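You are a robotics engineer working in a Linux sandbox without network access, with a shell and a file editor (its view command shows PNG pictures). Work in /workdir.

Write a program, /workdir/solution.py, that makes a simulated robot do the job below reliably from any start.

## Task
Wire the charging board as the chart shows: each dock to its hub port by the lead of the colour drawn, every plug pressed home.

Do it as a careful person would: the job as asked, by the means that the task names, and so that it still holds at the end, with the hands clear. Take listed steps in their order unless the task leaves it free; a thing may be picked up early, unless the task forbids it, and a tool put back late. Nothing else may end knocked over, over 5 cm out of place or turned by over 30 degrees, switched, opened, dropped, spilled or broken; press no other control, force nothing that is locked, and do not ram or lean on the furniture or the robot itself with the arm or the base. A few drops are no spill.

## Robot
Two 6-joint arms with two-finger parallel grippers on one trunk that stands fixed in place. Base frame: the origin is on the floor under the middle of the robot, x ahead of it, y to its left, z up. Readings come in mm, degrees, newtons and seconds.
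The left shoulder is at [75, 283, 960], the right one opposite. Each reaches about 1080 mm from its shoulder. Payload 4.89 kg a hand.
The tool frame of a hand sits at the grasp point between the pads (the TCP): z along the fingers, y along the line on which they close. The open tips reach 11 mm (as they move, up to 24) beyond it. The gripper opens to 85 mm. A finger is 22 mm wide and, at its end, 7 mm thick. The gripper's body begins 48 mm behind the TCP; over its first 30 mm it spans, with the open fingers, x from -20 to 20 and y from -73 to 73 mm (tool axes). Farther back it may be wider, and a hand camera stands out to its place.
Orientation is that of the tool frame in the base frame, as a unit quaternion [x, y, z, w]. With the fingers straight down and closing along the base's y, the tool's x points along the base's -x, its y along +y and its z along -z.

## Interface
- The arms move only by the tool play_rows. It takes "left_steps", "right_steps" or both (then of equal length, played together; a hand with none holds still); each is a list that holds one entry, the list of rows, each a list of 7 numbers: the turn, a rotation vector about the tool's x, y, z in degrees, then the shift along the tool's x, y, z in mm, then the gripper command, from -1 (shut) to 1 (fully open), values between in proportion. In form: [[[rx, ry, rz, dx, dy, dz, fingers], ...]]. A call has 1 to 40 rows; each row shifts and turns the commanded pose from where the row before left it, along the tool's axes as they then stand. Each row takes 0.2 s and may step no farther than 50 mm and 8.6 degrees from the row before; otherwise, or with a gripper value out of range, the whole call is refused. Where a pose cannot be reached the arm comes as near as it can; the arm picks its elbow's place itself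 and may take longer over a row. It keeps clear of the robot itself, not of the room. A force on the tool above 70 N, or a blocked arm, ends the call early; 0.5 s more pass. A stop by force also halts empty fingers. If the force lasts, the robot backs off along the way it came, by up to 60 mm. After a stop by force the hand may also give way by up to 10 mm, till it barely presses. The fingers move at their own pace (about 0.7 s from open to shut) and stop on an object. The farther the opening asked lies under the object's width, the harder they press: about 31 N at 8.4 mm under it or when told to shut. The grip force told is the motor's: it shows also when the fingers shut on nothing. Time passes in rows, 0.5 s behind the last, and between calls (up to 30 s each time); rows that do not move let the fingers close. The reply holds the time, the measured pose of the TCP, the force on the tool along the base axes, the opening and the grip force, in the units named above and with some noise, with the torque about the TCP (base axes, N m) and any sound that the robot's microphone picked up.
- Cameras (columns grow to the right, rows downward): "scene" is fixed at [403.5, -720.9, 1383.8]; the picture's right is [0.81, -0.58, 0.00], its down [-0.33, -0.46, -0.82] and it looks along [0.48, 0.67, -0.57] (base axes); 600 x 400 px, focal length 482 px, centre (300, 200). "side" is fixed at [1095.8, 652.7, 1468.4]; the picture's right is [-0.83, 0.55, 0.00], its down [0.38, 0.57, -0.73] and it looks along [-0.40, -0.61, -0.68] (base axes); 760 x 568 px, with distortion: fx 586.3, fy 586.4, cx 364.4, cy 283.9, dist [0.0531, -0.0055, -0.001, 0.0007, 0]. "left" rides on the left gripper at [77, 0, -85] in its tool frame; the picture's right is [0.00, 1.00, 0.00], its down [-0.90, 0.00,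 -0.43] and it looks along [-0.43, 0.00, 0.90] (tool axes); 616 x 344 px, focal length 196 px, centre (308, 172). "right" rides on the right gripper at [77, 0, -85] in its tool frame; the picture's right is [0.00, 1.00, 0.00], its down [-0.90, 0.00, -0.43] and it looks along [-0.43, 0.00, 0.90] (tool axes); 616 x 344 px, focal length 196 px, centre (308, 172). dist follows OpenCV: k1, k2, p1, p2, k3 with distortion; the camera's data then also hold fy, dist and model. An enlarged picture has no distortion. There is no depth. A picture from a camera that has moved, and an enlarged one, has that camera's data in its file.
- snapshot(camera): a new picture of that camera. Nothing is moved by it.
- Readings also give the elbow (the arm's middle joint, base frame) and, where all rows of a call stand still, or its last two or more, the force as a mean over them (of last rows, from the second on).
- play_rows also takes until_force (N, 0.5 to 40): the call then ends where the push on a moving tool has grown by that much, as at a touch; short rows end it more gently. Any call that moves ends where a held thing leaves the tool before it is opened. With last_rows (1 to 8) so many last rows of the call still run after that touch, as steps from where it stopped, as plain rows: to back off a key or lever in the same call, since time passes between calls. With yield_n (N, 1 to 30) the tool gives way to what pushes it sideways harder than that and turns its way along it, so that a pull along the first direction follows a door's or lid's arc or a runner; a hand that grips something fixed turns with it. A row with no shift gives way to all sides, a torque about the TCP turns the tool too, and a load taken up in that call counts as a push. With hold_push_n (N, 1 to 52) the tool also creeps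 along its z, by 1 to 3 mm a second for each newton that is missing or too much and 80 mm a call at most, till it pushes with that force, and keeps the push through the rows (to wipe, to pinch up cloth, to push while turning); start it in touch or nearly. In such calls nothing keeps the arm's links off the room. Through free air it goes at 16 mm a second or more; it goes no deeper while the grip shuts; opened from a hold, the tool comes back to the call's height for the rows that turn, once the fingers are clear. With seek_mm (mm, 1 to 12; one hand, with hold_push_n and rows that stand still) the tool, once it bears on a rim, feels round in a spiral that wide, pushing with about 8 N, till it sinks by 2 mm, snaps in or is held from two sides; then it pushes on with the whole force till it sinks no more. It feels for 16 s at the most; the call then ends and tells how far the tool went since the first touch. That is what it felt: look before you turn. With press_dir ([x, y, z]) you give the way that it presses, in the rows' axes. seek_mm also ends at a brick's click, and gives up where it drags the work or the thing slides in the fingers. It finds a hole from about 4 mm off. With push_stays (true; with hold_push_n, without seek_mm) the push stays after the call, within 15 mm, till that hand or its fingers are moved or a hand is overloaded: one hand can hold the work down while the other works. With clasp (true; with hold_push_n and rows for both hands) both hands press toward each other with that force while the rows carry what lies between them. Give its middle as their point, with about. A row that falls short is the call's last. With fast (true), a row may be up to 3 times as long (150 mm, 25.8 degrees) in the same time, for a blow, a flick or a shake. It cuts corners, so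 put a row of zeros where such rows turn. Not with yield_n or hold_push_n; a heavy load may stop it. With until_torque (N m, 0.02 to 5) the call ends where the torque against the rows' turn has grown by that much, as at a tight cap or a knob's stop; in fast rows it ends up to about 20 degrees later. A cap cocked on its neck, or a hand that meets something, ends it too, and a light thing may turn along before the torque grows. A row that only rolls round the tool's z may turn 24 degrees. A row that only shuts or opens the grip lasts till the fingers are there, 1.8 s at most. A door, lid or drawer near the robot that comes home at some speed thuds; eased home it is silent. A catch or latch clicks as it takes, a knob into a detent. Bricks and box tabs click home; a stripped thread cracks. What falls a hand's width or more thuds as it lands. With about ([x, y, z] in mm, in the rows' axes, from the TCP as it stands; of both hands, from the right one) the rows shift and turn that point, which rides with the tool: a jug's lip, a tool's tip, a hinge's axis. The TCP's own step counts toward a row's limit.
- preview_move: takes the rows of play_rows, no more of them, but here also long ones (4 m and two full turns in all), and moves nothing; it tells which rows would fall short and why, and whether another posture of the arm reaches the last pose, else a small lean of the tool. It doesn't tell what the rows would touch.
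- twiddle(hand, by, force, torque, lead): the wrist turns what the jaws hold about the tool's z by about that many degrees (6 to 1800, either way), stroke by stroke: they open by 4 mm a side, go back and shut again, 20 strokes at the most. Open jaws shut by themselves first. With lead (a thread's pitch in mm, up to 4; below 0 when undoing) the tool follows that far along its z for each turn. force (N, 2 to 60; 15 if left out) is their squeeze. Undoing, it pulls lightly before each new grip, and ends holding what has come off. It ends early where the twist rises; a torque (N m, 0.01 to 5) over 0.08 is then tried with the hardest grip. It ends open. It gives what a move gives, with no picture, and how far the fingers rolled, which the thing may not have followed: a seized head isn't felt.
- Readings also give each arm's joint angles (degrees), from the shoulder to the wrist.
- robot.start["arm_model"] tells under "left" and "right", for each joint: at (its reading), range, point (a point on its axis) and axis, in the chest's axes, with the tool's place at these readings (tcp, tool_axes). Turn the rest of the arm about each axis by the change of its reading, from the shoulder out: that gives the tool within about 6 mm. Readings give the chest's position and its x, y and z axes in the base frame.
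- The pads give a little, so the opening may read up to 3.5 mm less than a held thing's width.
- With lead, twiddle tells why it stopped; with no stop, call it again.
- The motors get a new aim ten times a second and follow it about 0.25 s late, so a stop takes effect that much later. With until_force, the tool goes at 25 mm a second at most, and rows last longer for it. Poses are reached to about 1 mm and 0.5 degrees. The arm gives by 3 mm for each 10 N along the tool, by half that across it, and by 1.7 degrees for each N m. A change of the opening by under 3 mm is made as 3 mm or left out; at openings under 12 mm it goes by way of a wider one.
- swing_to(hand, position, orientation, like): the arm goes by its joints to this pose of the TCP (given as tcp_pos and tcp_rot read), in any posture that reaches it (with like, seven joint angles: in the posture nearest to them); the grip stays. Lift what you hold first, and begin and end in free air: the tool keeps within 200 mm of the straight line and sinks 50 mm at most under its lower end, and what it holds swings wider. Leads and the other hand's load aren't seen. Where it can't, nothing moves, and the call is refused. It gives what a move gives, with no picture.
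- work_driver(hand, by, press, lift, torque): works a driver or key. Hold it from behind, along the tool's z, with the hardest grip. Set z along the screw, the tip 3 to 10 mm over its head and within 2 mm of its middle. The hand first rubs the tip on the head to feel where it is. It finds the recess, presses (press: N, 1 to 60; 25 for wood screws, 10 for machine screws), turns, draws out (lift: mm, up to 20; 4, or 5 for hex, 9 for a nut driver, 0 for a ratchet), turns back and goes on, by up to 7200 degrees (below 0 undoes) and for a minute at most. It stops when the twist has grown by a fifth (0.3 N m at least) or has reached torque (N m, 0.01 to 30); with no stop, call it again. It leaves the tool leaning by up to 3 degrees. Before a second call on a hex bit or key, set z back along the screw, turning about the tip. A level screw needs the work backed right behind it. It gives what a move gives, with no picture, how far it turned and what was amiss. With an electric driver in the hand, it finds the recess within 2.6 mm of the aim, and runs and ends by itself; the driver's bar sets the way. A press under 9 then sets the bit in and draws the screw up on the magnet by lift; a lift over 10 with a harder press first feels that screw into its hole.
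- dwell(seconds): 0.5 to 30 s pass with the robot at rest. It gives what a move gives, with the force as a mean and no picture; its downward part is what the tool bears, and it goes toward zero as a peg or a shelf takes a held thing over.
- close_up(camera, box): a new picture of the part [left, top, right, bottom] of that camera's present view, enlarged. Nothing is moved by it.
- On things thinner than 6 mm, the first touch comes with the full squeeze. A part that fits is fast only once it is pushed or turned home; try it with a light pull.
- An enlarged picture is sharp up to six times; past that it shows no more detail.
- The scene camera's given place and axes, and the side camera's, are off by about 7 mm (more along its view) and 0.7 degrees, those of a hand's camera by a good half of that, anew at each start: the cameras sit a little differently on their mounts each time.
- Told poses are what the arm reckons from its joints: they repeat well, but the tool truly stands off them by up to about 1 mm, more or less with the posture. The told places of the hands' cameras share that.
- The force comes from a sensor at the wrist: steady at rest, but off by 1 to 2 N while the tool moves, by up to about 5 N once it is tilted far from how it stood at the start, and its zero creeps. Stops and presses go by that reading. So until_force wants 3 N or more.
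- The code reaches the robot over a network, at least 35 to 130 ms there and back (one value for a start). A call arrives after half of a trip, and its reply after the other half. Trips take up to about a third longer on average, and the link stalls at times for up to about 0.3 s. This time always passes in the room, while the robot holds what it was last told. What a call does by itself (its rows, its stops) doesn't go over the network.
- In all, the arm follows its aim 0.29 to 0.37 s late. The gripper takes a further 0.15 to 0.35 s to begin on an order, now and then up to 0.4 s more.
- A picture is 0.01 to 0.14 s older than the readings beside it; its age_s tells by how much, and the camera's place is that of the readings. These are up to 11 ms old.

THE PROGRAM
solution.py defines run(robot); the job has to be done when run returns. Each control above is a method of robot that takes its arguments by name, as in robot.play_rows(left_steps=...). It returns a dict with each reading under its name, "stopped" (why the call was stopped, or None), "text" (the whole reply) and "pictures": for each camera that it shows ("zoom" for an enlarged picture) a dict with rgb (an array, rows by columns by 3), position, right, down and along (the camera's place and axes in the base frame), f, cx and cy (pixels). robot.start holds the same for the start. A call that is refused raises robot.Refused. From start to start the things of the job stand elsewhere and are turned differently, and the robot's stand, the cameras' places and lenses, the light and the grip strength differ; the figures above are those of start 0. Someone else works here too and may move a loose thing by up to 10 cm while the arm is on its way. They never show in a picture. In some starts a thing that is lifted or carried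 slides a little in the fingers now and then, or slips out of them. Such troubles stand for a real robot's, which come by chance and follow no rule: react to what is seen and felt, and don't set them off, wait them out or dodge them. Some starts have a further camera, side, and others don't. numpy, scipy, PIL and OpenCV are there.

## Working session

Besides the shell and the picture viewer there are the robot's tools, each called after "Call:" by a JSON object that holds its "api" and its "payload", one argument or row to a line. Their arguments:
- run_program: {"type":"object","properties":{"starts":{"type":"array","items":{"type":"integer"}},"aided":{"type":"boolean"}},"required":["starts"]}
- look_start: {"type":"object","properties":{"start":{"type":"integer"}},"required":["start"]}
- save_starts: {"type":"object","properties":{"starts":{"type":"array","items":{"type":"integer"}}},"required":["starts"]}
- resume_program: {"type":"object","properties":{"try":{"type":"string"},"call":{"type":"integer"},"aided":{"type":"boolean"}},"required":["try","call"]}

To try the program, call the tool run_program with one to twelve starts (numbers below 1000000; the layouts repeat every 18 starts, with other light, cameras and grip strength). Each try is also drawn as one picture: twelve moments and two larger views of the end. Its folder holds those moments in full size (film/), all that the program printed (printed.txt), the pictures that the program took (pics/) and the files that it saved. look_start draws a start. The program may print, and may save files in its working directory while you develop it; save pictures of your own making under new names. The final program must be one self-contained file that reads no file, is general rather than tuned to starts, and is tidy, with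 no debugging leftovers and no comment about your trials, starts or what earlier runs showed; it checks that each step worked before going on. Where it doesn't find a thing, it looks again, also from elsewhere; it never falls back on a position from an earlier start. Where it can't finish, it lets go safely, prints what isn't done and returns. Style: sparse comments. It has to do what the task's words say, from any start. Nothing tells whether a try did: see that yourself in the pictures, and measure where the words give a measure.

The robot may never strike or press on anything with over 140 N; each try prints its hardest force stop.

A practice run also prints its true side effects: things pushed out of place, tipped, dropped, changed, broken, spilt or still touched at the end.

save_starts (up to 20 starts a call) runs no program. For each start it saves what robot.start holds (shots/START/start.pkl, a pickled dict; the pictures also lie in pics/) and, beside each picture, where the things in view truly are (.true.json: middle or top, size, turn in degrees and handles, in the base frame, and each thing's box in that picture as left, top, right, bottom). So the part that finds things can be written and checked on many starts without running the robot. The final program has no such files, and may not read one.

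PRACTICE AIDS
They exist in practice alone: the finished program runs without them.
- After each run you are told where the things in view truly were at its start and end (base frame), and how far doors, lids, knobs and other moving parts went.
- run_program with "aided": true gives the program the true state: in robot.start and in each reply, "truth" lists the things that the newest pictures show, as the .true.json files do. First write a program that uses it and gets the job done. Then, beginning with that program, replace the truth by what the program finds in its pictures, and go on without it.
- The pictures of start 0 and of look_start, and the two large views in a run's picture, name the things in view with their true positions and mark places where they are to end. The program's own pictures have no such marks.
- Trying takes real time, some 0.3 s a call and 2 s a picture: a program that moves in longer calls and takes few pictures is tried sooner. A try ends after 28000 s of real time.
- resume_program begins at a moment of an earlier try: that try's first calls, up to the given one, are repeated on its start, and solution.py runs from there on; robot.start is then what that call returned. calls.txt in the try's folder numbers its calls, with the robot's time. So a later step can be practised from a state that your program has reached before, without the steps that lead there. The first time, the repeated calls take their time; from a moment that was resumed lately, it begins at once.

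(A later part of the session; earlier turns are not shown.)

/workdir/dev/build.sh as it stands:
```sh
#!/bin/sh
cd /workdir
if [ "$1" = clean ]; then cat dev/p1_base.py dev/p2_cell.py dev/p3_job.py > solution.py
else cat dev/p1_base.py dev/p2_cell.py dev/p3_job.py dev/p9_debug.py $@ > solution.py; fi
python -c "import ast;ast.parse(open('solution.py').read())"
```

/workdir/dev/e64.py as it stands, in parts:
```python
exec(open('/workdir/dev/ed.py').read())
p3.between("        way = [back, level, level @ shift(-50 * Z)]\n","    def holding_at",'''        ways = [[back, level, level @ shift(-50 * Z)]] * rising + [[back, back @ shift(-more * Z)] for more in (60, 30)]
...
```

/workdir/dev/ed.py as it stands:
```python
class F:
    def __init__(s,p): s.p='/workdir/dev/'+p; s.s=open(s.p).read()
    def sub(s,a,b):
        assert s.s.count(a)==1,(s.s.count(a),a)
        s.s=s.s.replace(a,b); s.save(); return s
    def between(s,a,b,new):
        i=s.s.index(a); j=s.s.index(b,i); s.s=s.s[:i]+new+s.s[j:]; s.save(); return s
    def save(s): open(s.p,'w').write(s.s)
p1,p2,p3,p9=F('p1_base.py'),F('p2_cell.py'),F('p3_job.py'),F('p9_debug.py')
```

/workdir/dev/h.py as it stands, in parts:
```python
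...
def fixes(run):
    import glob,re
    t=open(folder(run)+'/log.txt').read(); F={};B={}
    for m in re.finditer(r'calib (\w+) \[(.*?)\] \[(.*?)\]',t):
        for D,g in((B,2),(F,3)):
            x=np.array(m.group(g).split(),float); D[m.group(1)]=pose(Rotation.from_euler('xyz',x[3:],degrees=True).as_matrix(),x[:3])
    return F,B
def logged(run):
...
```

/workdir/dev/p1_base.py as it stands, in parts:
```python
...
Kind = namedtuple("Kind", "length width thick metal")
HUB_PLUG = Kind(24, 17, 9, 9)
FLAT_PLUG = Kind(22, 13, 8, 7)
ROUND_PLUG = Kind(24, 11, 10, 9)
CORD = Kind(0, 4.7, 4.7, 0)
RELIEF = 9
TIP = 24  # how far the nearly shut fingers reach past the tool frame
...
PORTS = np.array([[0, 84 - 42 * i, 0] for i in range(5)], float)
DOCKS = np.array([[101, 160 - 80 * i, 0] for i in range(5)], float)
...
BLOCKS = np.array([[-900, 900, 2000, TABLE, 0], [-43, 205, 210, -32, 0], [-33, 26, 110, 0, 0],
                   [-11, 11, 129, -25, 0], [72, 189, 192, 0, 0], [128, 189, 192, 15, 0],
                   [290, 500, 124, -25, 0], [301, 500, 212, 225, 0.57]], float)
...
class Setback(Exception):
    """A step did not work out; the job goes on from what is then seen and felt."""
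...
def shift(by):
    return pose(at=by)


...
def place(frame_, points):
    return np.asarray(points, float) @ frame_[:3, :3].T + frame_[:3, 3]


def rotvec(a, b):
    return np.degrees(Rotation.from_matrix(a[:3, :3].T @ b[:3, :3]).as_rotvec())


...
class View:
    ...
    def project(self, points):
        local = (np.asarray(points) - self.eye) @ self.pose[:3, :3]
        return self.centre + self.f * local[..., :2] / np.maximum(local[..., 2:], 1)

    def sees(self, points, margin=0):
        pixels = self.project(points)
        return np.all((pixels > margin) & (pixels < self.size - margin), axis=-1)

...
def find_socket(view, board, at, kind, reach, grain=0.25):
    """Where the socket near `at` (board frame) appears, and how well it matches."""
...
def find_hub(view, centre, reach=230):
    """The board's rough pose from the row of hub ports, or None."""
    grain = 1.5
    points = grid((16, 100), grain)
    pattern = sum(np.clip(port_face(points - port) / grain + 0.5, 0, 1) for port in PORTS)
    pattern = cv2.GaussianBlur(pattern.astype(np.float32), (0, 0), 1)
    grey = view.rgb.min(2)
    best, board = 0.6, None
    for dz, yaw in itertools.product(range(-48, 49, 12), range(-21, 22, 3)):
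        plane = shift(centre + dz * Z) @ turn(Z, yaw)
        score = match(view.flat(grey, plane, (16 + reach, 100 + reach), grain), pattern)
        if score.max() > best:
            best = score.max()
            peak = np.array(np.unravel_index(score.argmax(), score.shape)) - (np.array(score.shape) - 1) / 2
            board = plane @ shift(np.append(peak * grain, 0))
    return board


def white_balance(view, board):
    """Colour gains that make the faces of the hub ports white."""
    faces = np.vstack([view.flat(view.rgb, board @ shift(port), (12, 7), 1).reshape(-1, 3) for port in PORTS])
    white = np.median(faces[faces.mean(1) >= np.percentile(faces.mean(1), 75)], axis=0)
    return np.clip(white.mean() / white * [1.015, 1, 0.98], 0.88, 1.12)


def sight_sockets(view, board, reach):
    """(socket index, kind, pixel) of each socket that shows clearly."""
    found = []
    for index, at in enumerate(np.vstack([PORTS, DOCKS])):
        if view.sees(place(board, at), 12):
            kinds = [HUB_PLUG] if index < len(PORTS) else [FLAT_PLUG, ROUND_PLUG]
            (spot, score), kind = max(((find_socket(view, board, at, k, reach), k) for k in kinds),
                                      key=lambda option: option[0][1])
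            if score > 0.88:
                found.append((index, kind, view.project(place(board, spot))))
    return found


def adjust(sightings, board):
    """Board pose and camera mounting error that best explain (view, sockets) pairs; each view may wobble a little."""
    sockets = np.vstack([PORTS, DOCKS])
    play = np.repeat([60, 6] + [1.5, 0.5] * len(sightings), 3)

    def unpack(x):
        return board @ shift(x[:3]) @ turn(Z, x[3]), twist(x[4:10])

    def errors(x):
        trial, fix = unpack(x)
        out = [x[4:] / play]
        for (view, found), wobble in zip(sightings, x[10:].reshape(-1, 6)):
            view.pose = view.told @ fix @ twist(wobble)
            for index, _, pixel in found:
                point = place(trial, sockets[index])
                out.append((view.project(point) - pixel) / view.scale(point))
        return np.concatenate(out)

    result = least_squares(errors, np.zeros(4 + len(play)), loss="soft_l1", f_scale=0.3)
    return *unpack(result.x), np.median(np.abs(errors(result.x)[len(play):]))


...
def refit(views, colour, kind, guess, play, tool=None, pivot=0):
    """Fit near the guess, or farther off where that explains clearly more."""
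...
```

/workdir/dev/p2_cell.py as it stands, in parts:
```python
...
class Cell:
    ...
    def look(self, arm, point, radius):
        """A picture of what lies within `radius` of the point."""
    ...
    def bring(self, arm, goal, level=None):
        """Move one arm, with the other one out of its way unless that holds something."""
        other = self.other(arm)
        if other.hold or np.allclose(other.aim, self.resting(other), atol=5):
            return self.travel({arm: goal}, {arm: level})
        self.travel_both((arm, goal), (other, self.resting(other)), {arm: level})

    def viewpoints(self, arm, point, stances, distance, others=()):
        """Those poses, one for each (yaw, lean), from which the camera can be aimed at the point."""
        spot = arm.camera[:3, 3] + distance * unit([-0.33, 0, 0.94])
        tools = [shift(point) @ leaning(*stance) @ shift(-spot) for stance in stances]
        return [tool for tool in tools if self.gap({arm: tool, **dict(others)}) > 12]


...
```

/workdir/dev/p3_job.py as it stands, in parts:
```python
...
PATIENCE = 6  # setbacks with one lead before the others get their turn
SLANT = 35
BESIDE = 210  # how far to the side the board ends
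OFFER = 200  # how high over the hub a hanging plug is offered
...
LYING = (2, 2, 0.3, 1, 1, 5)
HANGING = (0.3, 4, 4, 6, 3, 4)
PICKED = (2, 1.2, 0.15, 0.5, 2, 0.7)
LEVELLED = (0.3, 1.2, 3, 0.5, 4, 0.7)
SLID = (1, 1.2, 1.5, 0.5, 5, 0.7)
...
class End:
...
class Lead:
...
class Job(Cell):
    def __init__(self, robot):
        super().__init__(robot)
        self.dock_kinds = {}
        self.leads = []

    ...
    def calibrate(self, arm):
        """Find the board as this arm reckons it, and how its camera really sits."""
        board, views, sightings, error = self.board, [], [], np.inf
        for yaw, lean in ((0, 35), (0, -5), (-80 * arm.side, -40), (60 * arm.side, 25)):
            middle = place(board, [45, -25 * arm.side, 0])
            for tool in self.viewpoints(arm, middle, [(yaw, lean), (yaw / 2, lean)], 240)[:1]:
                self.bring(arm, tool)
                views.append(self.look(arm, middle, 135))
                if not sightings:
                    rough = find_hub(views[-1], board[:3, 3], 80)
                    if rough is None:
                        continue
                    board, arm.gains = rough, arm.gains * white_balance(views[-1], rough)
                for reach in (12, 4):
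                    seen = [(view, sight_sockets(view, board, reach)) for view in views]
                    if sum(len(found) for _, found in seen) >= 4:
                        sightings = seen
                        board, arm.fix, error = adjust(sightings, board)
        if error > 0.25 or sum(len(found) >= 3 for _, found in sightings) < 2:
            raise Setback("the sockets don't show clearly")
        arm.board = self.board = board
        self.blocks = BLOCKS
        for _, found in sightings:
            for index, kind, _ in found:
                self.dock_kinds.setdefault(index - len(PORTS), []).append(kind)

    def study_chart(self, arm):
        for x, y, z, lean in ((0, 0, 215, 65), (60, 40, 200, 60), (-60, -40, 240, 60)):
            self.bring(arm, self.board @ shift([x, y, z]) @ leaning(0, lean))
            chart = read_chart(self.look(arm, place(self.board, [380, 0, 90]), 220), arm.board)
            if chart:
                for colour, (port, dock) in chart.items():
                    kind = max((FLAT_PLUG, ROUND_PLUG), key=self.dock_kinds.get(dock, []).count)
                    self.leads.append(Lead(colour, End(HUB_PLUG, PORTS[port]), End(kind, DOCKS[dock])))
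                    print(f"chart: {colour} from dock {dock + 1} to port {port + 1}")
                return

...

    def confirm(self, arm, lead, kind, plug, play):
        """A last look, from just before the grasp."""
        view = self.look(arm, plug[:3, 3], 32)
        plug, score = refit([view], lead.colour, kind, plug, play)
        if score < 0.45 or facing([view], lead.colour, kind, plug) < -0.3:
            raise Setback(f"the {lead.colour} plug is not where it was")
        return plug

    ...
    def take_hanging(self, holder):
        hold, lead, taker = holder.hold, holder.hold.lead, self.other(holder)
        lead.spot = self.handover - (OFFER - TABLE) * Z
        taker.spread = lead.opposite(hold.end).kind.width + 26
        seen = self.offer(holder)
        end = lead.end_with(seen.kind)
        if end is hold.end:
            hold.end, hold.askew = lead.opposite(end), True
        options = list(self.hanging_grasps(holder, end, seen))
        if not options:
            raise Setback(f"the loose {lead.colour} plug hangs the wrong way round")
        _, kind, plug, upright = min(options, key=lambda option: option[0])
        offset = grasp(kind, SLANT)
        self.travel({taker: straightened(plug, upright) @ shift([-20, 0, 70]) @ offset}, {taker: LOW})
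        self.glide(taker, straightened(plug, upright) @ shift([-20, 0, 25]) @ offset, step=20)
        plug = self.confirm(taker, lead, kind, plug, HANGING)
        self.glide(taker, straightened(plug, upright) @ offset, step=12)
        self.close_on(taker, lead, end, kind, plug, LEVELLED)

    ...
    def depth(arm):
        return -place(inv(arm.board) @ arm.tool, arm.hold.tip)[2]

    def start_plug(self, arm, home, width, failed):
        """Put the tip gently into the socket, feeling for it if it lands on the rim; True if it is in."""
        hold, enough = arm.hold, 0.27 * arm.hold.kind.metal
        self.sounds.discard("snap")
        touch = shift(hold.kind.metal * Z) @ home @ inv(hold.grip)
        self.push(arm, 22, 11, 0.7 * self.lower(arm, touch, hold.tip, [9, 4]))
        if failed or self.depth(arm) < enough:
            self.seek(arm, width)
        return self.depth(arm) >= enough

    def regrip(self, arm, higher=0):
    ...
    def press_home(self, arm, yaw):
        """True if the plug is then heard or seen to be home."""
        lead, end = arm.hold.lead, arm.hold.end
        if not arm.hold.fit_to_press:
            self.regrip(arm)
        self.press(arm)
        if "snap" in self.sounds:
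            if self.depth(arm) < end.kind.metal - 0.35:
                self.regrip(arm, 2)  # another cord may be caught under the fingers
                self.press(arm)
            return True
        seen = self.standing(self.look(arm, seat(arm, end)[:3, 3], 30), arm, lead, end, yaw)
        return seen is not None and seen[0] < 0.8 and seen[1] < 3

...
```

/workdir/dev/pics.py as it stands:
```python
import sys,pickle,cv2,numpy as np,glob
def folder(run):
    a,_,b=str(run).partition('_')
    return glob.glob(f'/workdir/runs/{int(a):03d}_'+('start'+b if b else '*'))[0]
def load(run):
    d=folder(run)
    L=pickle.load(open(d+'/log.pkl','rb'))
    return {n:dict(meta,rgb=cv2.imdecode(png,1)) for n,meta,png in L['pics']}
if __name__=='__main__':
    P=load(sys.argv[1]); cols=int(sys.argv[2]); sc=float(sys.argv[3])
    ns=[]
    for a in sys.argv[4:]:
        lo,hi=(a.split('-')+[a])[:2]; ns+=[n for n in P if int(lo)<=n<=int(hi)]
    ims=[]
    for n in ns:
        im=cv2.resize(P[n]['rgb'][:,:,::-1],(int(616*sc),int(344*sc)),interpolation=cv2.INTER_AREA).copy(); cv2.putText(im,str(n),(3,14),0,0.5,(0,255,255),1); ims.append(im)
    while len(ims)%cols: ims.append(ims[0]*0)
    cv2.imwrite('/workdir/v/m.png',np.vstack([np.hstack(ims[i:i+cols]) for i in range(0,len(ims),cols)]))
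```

View /workdir/v/m.png

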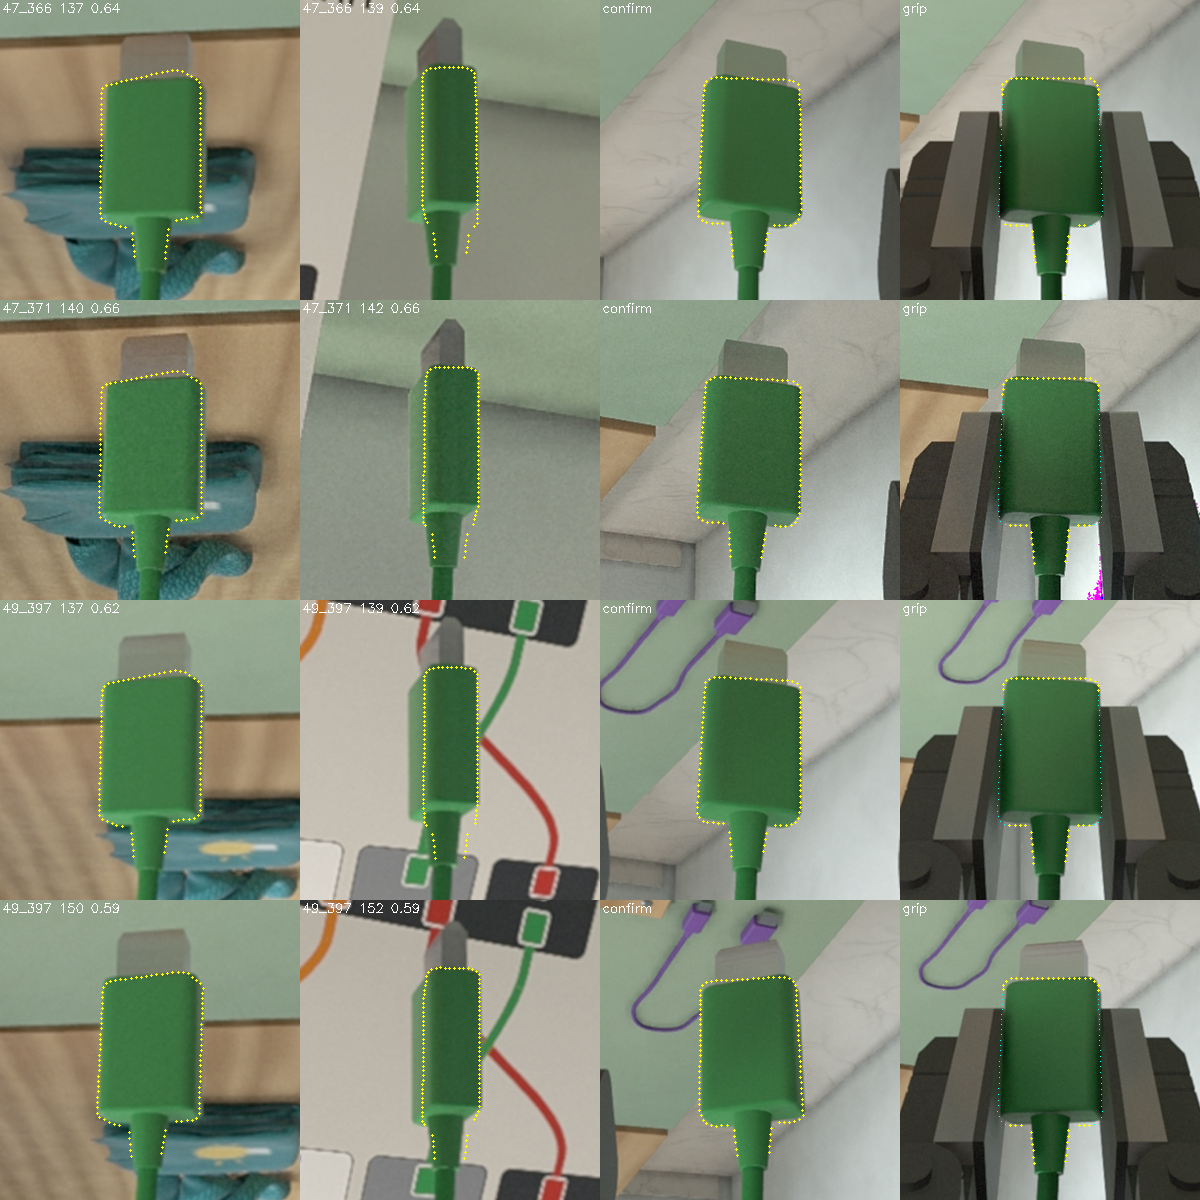

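```bash
cd /workdir && cat > dev/t83.py <<'E'
exec(open('/workdir/dev/h.py').read())
import glob,re,os
rows=[]
for d in sorted(glob.glob('/workdir/runs/04[79]_start*')):
    if d.endswith('396'): continue
    run=str(int(os.path.basename(d)[:3]))+'_'+d.split('start')[1]
    t=open(d+'/log.txt').read()
    shut={int(a):float(b) for a,b in re.findall(r'\[(\d+) \d+s\]\s+shut ([\d.]+)',t)}
    for x in logged(run):
        if tuple(x['play'])==(0.3,4,4,6,3,4) and x['n']+2 in shut:
            o=[]
            for r in (15,30):
                p,s=refit(x['views'],x['colour'],x['kind'],x['guess'],(0.3,4,4,r,3,4))
                o+=[rotvec(x['out'][0],p)[0],s-x['out'][1],(inv(x['out'][0])@p)[2,3]]
            rows.append((run,x['n'],x['colour'],x['kind'].width,shut[x['n']+2]-x['kind'].width,x['out'][1],*o))
pickle.dump(rows,open('/tmp/r83.pkl','wb'))
for r in rows:
    if r[4]>0.35 or abs(r[9])>4: print(r[0],r[1],r[2],r[3],' '.join('%.2f'%v for v in r[4:]))
for w in (17,13,8,11,10):
    a=np.array([r[4:] for r in rows if r[3]==w and r[4]<0.35]); 
    if len(a): print(w,len(a),'roll15 sd',a[:,2].std().round(1),'roll30',a[:,5].std().round(1),np.abs(a[:,5]).max().round(1))
E
python dev/t83.py
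```

```text
47_366 142 green 17 1.90 0.76 5.80 0.10 0.20 16.07 0.23 -0.06
47_366 204 red 8 0.90 0.98 0.28 0.00 -0.00 0.19 -0.00 0.01
47_366 251 purple 8 0.40 0.99 0.12 0.00 -0.00 0.16 0.00 -0.00
47_367 145 green 17 0.20 0.86 7.27 0.13 0.13 9.20 0.14 0.13
47_367 194 red 8 0.40 0.92 0.04 0.00 -0.00 -2.52 0.00 0.16
47_367 242 purple 8 0.40 0.98 -0.86 -0.01 0.09 -0.90 -0.00 0.10
47_368 141 green 11 0.20 0.84 -1.11 0.00 -0.02 -5.27 -0.00 -0.11
47_369 149 green 10 0.90 0.81 0.65 0.01 -0.00 1.12 0.01 -0.00
47_369 204 red 8 0.50 0.99 0.36 0.00 0.03 0.44 0.00 0.04
47_369 251 purple 8 0.80 0.73 -2.89 0.19 -8.10 -2.91 0.19 -8.10
47_370 191 red 8 0.50 0.91 0.75 -0.00 0.01 3.84 0.01 0.20
47_370 239 purple 8 0.80 0.97 1.38 0.01 0.11 1.51 0.00 0.12
47_371 145 green 17 1.20 0.81 5.34 0.08 -0.11 8.22 0.12 -0.13
47_371 207 red 8 0.40 0.98 0.18 -0.00 -0.00 0.27 -0.00 -0.00
47_371 261 purple 8 0.40 0.97 0.19 0.00 0.00 3.39 0.01 0.20
47_372 148 green 17 1.40 0.85 6.87 0.10 -0.11 10.27 0.14 -0.13
47_372 161 green 17 0.30 0.83 8.13 0.14 -0.02 11.01 0.17 -0.08
47_372 210 red 8 0.40 0.97 -0.27 -0.00 0.00 2.43 0.01 0.24
47_372 257 purple 8 0.40 0.97 0.62 0.00 0.01 0.81 0.00 0.01
47_373 142 green 17 1.10 0.91 3.69 0.06 -0.02 5.17 0.07 -0.03
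47_373 204 red 8 0.40 0.97 -2.57 0.03 0.28 -2.66 0.03 0.29
47_373 252 purple 8 0.40 0.90 -0.17 0.00 -0.00 -0.58 -0.01 0.00
47_374 143 green 17 1.80 0.80 8.90 0.12 -0.15 15.84 0.19 -0.37
47_374 156 green 17 1.30 0.85 -5.53 0.01 -0.10 -7.31 -0.04 -0.15
47_374 169 green 17 0.10 0.91 -0.94 0.02 -0.03 -4.20 -0.05 -0.12
47_374 218 red 8 0.40 0.96 -0.71 -0.00 -0.00 -0.79 0.00 0.00
47_375 100 orange 10 1.20 0.76 -7.40 0.11 -2.26 -8.83 0.10 -2.05
47_376 43 blue 17 0.60 0.97 -1.86 0.02 -0.00 -2.40 0.02 -0.00
47_376 201 red 8 0.40 0.90 0.06 -0.00 -0.00 0.08 -0.00 -0.00
47_376 248 purple 8 0.40 0.93 -3.14 -0.01 0.09 -3.28 -0.01 0.12
47_377 143 green 17 1.50 0.82 8.94 0.15 0.06 11.67 0.17 0.04
47_377 156 green 17 1.10 0.78 -4.46 -0.01 -0.14 -2.37 0.03 -0.05
47_377 218 red 8 0.40 0.91 0.11 -0.00 -0.00 0.15 -0.00 -0.00
47_377 266 purple 8 0.40 0.87 -0.23 0.00 -0.00 -0.35 -0.00 0.01
49_397 92 orange 10 0.80 0.92 -2.42 -0.03 0.16 1.75 0.01 0.22
49_397 142 green 17 1.50 0.85 4.54 0.07 -0.10 8.53 0.12 -0.20
49_397 155 green 17 1.50 0.73 -7.97 0.01 -0.06 -11.11 0.03 -0.13
49_397 217 red 8 0.40 0.97 -0.03 -0.00 -0.00 -0.05 -0.00 -0.00
49_397 264 purple 8 0.40 0.96 0.29 0.00 0.00 0.24 0.00 0.01
49_398 196 red 8 0.40 0.97 -0.30 0.00 0.05 -0.36 0.00 0.06
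49_398 243 purple 8 0.80 0.93 0.57 0.00 0.00 2.34 0.01 0.12
49_399 208 red 8 0.40 0.82 0.48 0.00 0.01 0.62 0.00 0.01
49_399 257 purple 8 0.40 0.59 -3.72 -0.15 -0.05 -3.17 -0.14 -0.05
49_400 92 orange 11 0.10 0.96 -12.27 -0.05 -0.09 -12.31 -0.05 -0.08
49_400 190 red 8 0.40 0.90 0.37 -0.00 -0.00 -2.40 -0.00 0.14
49_400 237 purple 8 0.90 0.96 0.84 0.01 -0.01 0.92 0.01 -0.01
49_401 94 orange 11 3.40 0.55 -14.46 0.31 0.11 -19.88 0.32 0.35
49_401 155 green 17 0.30 0.92 4.36 0.05 -0.05 5.67 0.06 -0.08
49_407 148 orange 11 -1.90 0.64 2.26 0.03 0.04 12.46 0.12 0.55
49_407 227 green 17 0.20 0.92 3.28 0.04 -0.09 4.58 0.05 -0.12
49_410 287 purple 8 0.30 0.81 0.16 0.01 0.02 7.27 0.14 0.44
49_411 43 blue 13 0.60 0.99 0.64 0.00 -0.02 -1.19 -0.00 -0.01
49_411 92 orange 17 1.00 0.91 5.37 0.07 -0.12 7.10 0.08 -0.17
49_411 141 green 17 0.70 0.98 1.93 0.01 -0.02 2.46 0.02 -0.03
49_411 190 red 8 0.40 0.94 0.31 -0.00 0.01 -1.69 0.01 0.15
49_411 237 purple 8 0.40 0.90 0.56 0.00 -0.01 1.52 0.01 0.10
49_428 142 green 17 0.90 0.89 4.79 0.06 -0.24 6.47 0.08 -0.28
49_428 315 purple 13 4.30 0.47 2.74 0.01 0.01 6.50 -0.06 0.21
49_428 329 purple 17 -0.20 0.85 4.11 0.04 -0.05 5.69 0.04 -0.07
49_446 148 green 17 0.30 0.92 3.71 0.05 -0.05 5.24 0.07 -0.06
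49_446 197 red 8 0.40 0.99 0.36 0.00 0.00 -2.92 0.00 0.23
17 35 roll15 sd 2.5 roll30 3.4 11.0
13 17 roll15 sd 1.0 roll30 1.1 3.4
8 15 roll15 sd 0.2 roll30 2.7 7.3
11 17 roll15 sd 3.4 roll30 4.7 12.5
10 2 roll15 sd 0.3 roll30 0.4 0.4
```

```bash
cd /workdir && cat > dev/e65.py <<'E'
exec(open('/workdir/dev/ed.py').read())
p1.sub('''    """The board's rough pose from the row of hub ports, or None."""''','''    """The board's rough pose, or None. The row of hub ports also matches a port or two aside; the docks settle that."""''')
p1.sub('''            board = plane @ shift(np.append(peak * grain, 0))
    return board
''','''            board = plane @ shift(np.append(peak * grain, 0))
    if board is None:
        return None
    options = [board @ shift(port) for port in sorted(PORTS, key=norm)]
    return max(options, key=lambda option: len(sight_sockets(view, option, 12)))
''')
p1.between('def sight_sockets','def adjust','''def sight_sockets(view, board, reach):
    """{socket index: pixel} of the sockets that show clearly."""
    found = {}
    for index, at in enumerate(np.vstack([PORTS, DOCKS])):
        if view.sees(place(board, at), 12):
            kinds = [HUB_PLUG] if index < len(PORTS) else DOCK_PLUGS
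            spot, score = max((find_socket(view, board, at, kind, reach) for kind in kinds), key=lambda fit: fit[1])
            if score > 0.88:
                found[index] = view.project(place(board, spot))
    return found


''')
p1.sub('for index, _, pixel in found:','for index, pixel in found.items():')
p1.sub('CORD = Kind(0, 4.7, 4.7, 0)\n','DOCK_PLUGS = (FLAT_PLUG, ROUND_PLUG)\nCORD = Kind(0, 4.7, 4.7, 0)\n')
p3.sub('        self.dock_kinds = {}\n','        self.board_views = []\n')
p3.between('        board, views, sightings, error = self.board','    def study_chart','''        board, views, sightings, sockets, error = self.board, [], [], set(), np.inf
        for yaw, lean in ((0, 35), (0, -5), (-80 * arm.side, -40), (60 * arm.side, 25)):
            middle = place(board, [45, -25 * arm.side, 0])
            for tool in self.viewpoints(arm, middle, [(yaw, lean), (yaw / 2, lean)], 240)[:1]:
                self.bring(arm, tool)
                views.append(self.look(arm, middle, 135))
                if len(sockets) < ENOUGH_SOCKETS:
                    rough = find_hub(views[-1], board[:3, 3], 110)
                    if rough is None:
                        continue
                    board, arm.gains = rough, arm.gains * white_balance(views[-1], rough)
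                for reach in (12, 4):
                    sightings = [(view, sight_sockets(view, board, reach)) for view in views]
                    sockets = {index for _, found in sightings for index in found}
                    if len(sockets) >= 4:
                        board, arm.fix, error = adjust(sightings, board)
        if error > 0.25 or len(sockets) < ENOUGH_SOCKETS or sum(len(found) >= 3 for _, found in sightings) < 2:
            raise Setback("the sockets don't show clearly")
        arm.board = self.board = board
        self.blocks = BLOCKS
        self.board_views += [(view, board) for view in views]

    def plug_for(self, dock):
        """The kind of plug whose socket looks most like this dock's."""
        return max(DOCK_PLUGS, key=lambda kind: max(
            find_socket(view, board, dock, kind, 4)[1] for view, board in self.board_views))

''')
p3.sub('''                for colour, (port, dock) in chart.items():
                    kind = max((FLAT_PLUG, ROUND_PLUG), key=self.dock_kinds.get(dock, []).count)
                    self.leads.append(Lead(colour, End(HUB_PLUG, PORTS[port]), End(kind, DOCKS[dock])))
''','''                for colour, (port, dock) in chart.items():
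                    kind = self.plug_for(DOCKS[dock])
                    self.leads.append(Lead(colour, End(HUB_PLUG, PORTS[port]), End(kind, DOCKS[dock])))
''')
p3.sub('SLANT = 35\n','ENOUGH_SOCKETS = 8  # more than can match when the board is taken to lie a port or two aside\nSLANT = 35\n')
p3.sub('HANGING = (0.3, 4, 4, 6, 3, 4)\n','HANGING = (0.3, 4, 4, 6, 3, 4)\nTWISTED = (0.3, 4, 4, 30, 3, 4)\n')
p3.sub('def confirm(self, arm, lead, kind, plug, play):','def confirm(self, arm, lead, kind, plug, *plays):')
p3.sub('''        plug, score = refit([view], lead.colour, kind, plug, play)
        if score < 0.45''','''        plug, score = max((refit([view], lead.colour, kind, plug, play) for play in plays), key=lambda fit: fit[1])
        if score < 0.45''')
p3.sub('kind, plug, HANGING)','kind, plug, HANGING, TWISTED)')
p3.sub('        return self.depth(arm) >= enough\n','        return enough <= self.depth(arm) < hold.kind.metal + 4\n')
p3.sub('seen is not None and seen[0] < 0.8 and seen[1] < 3','seen is not None and -2 < seen[0] < 0.8 and seen[1] < 3')
E
python dev/e65.py && dev/build.sh && cat > dev/t84.py <<'E'
exec(open('/workdir/dev/h.py').read())
import glob,re,os,json
from PIL import Image
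def pic(d,n):
    j=json.load(open(f'{d}/pics/{n}.json')); j['rgb']=np.array(Image.open(f'{d}/pics/{n}.png').convert('RGB')); return j
for d in sorted(glob.glob('/workdir/runs/049_start*'))+sorted(glob.glob('/workdir/runs/047_start*')):
    run=str(int(os.path.basename(d)[:3]))+'_'+d.split('start')[1]
    F,B=fixes(run); P=load(run); true=B['left'][:3,3]
    out=[]; t=time.process_time()
    for name in ('right','left'):
        try: p=pic(d,'000_'+name); b=find_hub(View(p),np.array([665,0,785.]))
        except Exception as e: print(e,p.keys()); raise
        out.append(None if b is None else (b[:3,3]-true).round().tolist())
    v=View(P[2]); b=find_hub(v,true+[0,-84,0],110)
    print(run,out,(b[:3,3]-true).round(),len(sight_sockets(v,b,12)),'%.1f'%(time.process_time()-t))
E
python dev/t84.py
```

```text
49_396 [[7.0, -80.0, 1.0], [7.0, -1.0, 1.0]] [2. 4. 0.] 9 4.9
49_397 [[-3.0, -4.0, 0.0], [-11.0, 0.0, 12.0]] [-8. -3.  0.] 10 4.8
49_398 [[2.0, 0.0, 13.0], [-1.0, -1.0, 1.0]] [-12.   0.  12.] 10 4.9
49_399 [[12.0, 1.0, -10.0], [3.0, 2.0, 2.0]] [10. -2.  0.] 10 5.2
49_400 [[-1.0, 1.0, 1.0], [1.0, -3.0, -11.0]] [-2.  2.  0.] 10 5.0
49_401 [[-3.0, -2.0, 2.0], [3.0, -0.0, 2.0]] [0. 0. 0.] 10 4.9
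49_404 [[-11.0, -4.0, 12.0], [4.0, -7.0, -12.0]] [-6. -2.  0.] 10 4.7
49_407 [[-8.0, -4.0, 1.0], [-5.0, -1.0, 1.0]] [-8. -3.  0.] 10 6.0
49_410 [[2.0, 4.0, -11.0], [-2.0, -3.0, -11.0]] [ 15.   4. -12.] 10 4.8
49_411 [[7.0, 4.0, -10.0], [-0.0, -1.0, 2.0]] [2. 2. 0.] 10 4.8
49_428 [[-7.0, 3.0, 13.0], [-4.0, 1.0, 13.0]] [-15.   2.  12.] 10 5.0
49_446 [[6.0, 3.0, 2.0], [1.0, -5.0, 2.0]] [8. 0. 0.] 10 5.6
47_366 [[-2.0, -1.0, 1.0], [6.0, -11.0, -11.0]] [-2.  1.  0.] 10 5.3
47_367 [[4.0, 3.0, -24.0], [2.0, -3.0, 12.0]] [ 15.  -3. -12.] 10 5.1
47_368 [[1.0, 12.0, 2.0], [9.0, -6.0, -10.0]] [2. 8. 0.] 10 4.6
47_369 [[-7.0, -0.0, 14.0], [-1.0, 1.0, -10.0]] [-12.  -3.  12.] 10 4.4
47_370 [[3.0, 5.0, 1.0], [5.0, -8.0, -11.0]] [2. 5. 0.] 10 4.6
47_371 [[2.0, -0.0, 2.0], [2.0, -2.0, 2.0]] [ 4. -0.  0.] 10 4.9
47_372 [[1.0, 4.0, -11.0], [-1.0, -11.0, -11.0]] [-2. -3.  0.] 10 5.0
47_373 [[-3.0, -1.0, 2.0], [0.0, -1.0, 14.0]] [-3. -2.  0.] 10 5.0
47_374 [[-3.0, -1.0, 1.0], [-2.0, 3.0, 1.0]] [-3. -2.  0.] 10 5.2
47_375 [[-4.0, -4.0, 0.0], [4.0, -4.0, -12.0]] [-2. -6.  0.] 10 5.6
47_376 [[6.0, 2.0, 1.0], [0.0, -1.0, 1.0]] [3. 2. 0.] 10 4.6
47_377 [[-9.0, -1.0, 1.0], [-3.0, -6.0, 1.0]] [-10.  -1.   0.] 10 5.1
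```

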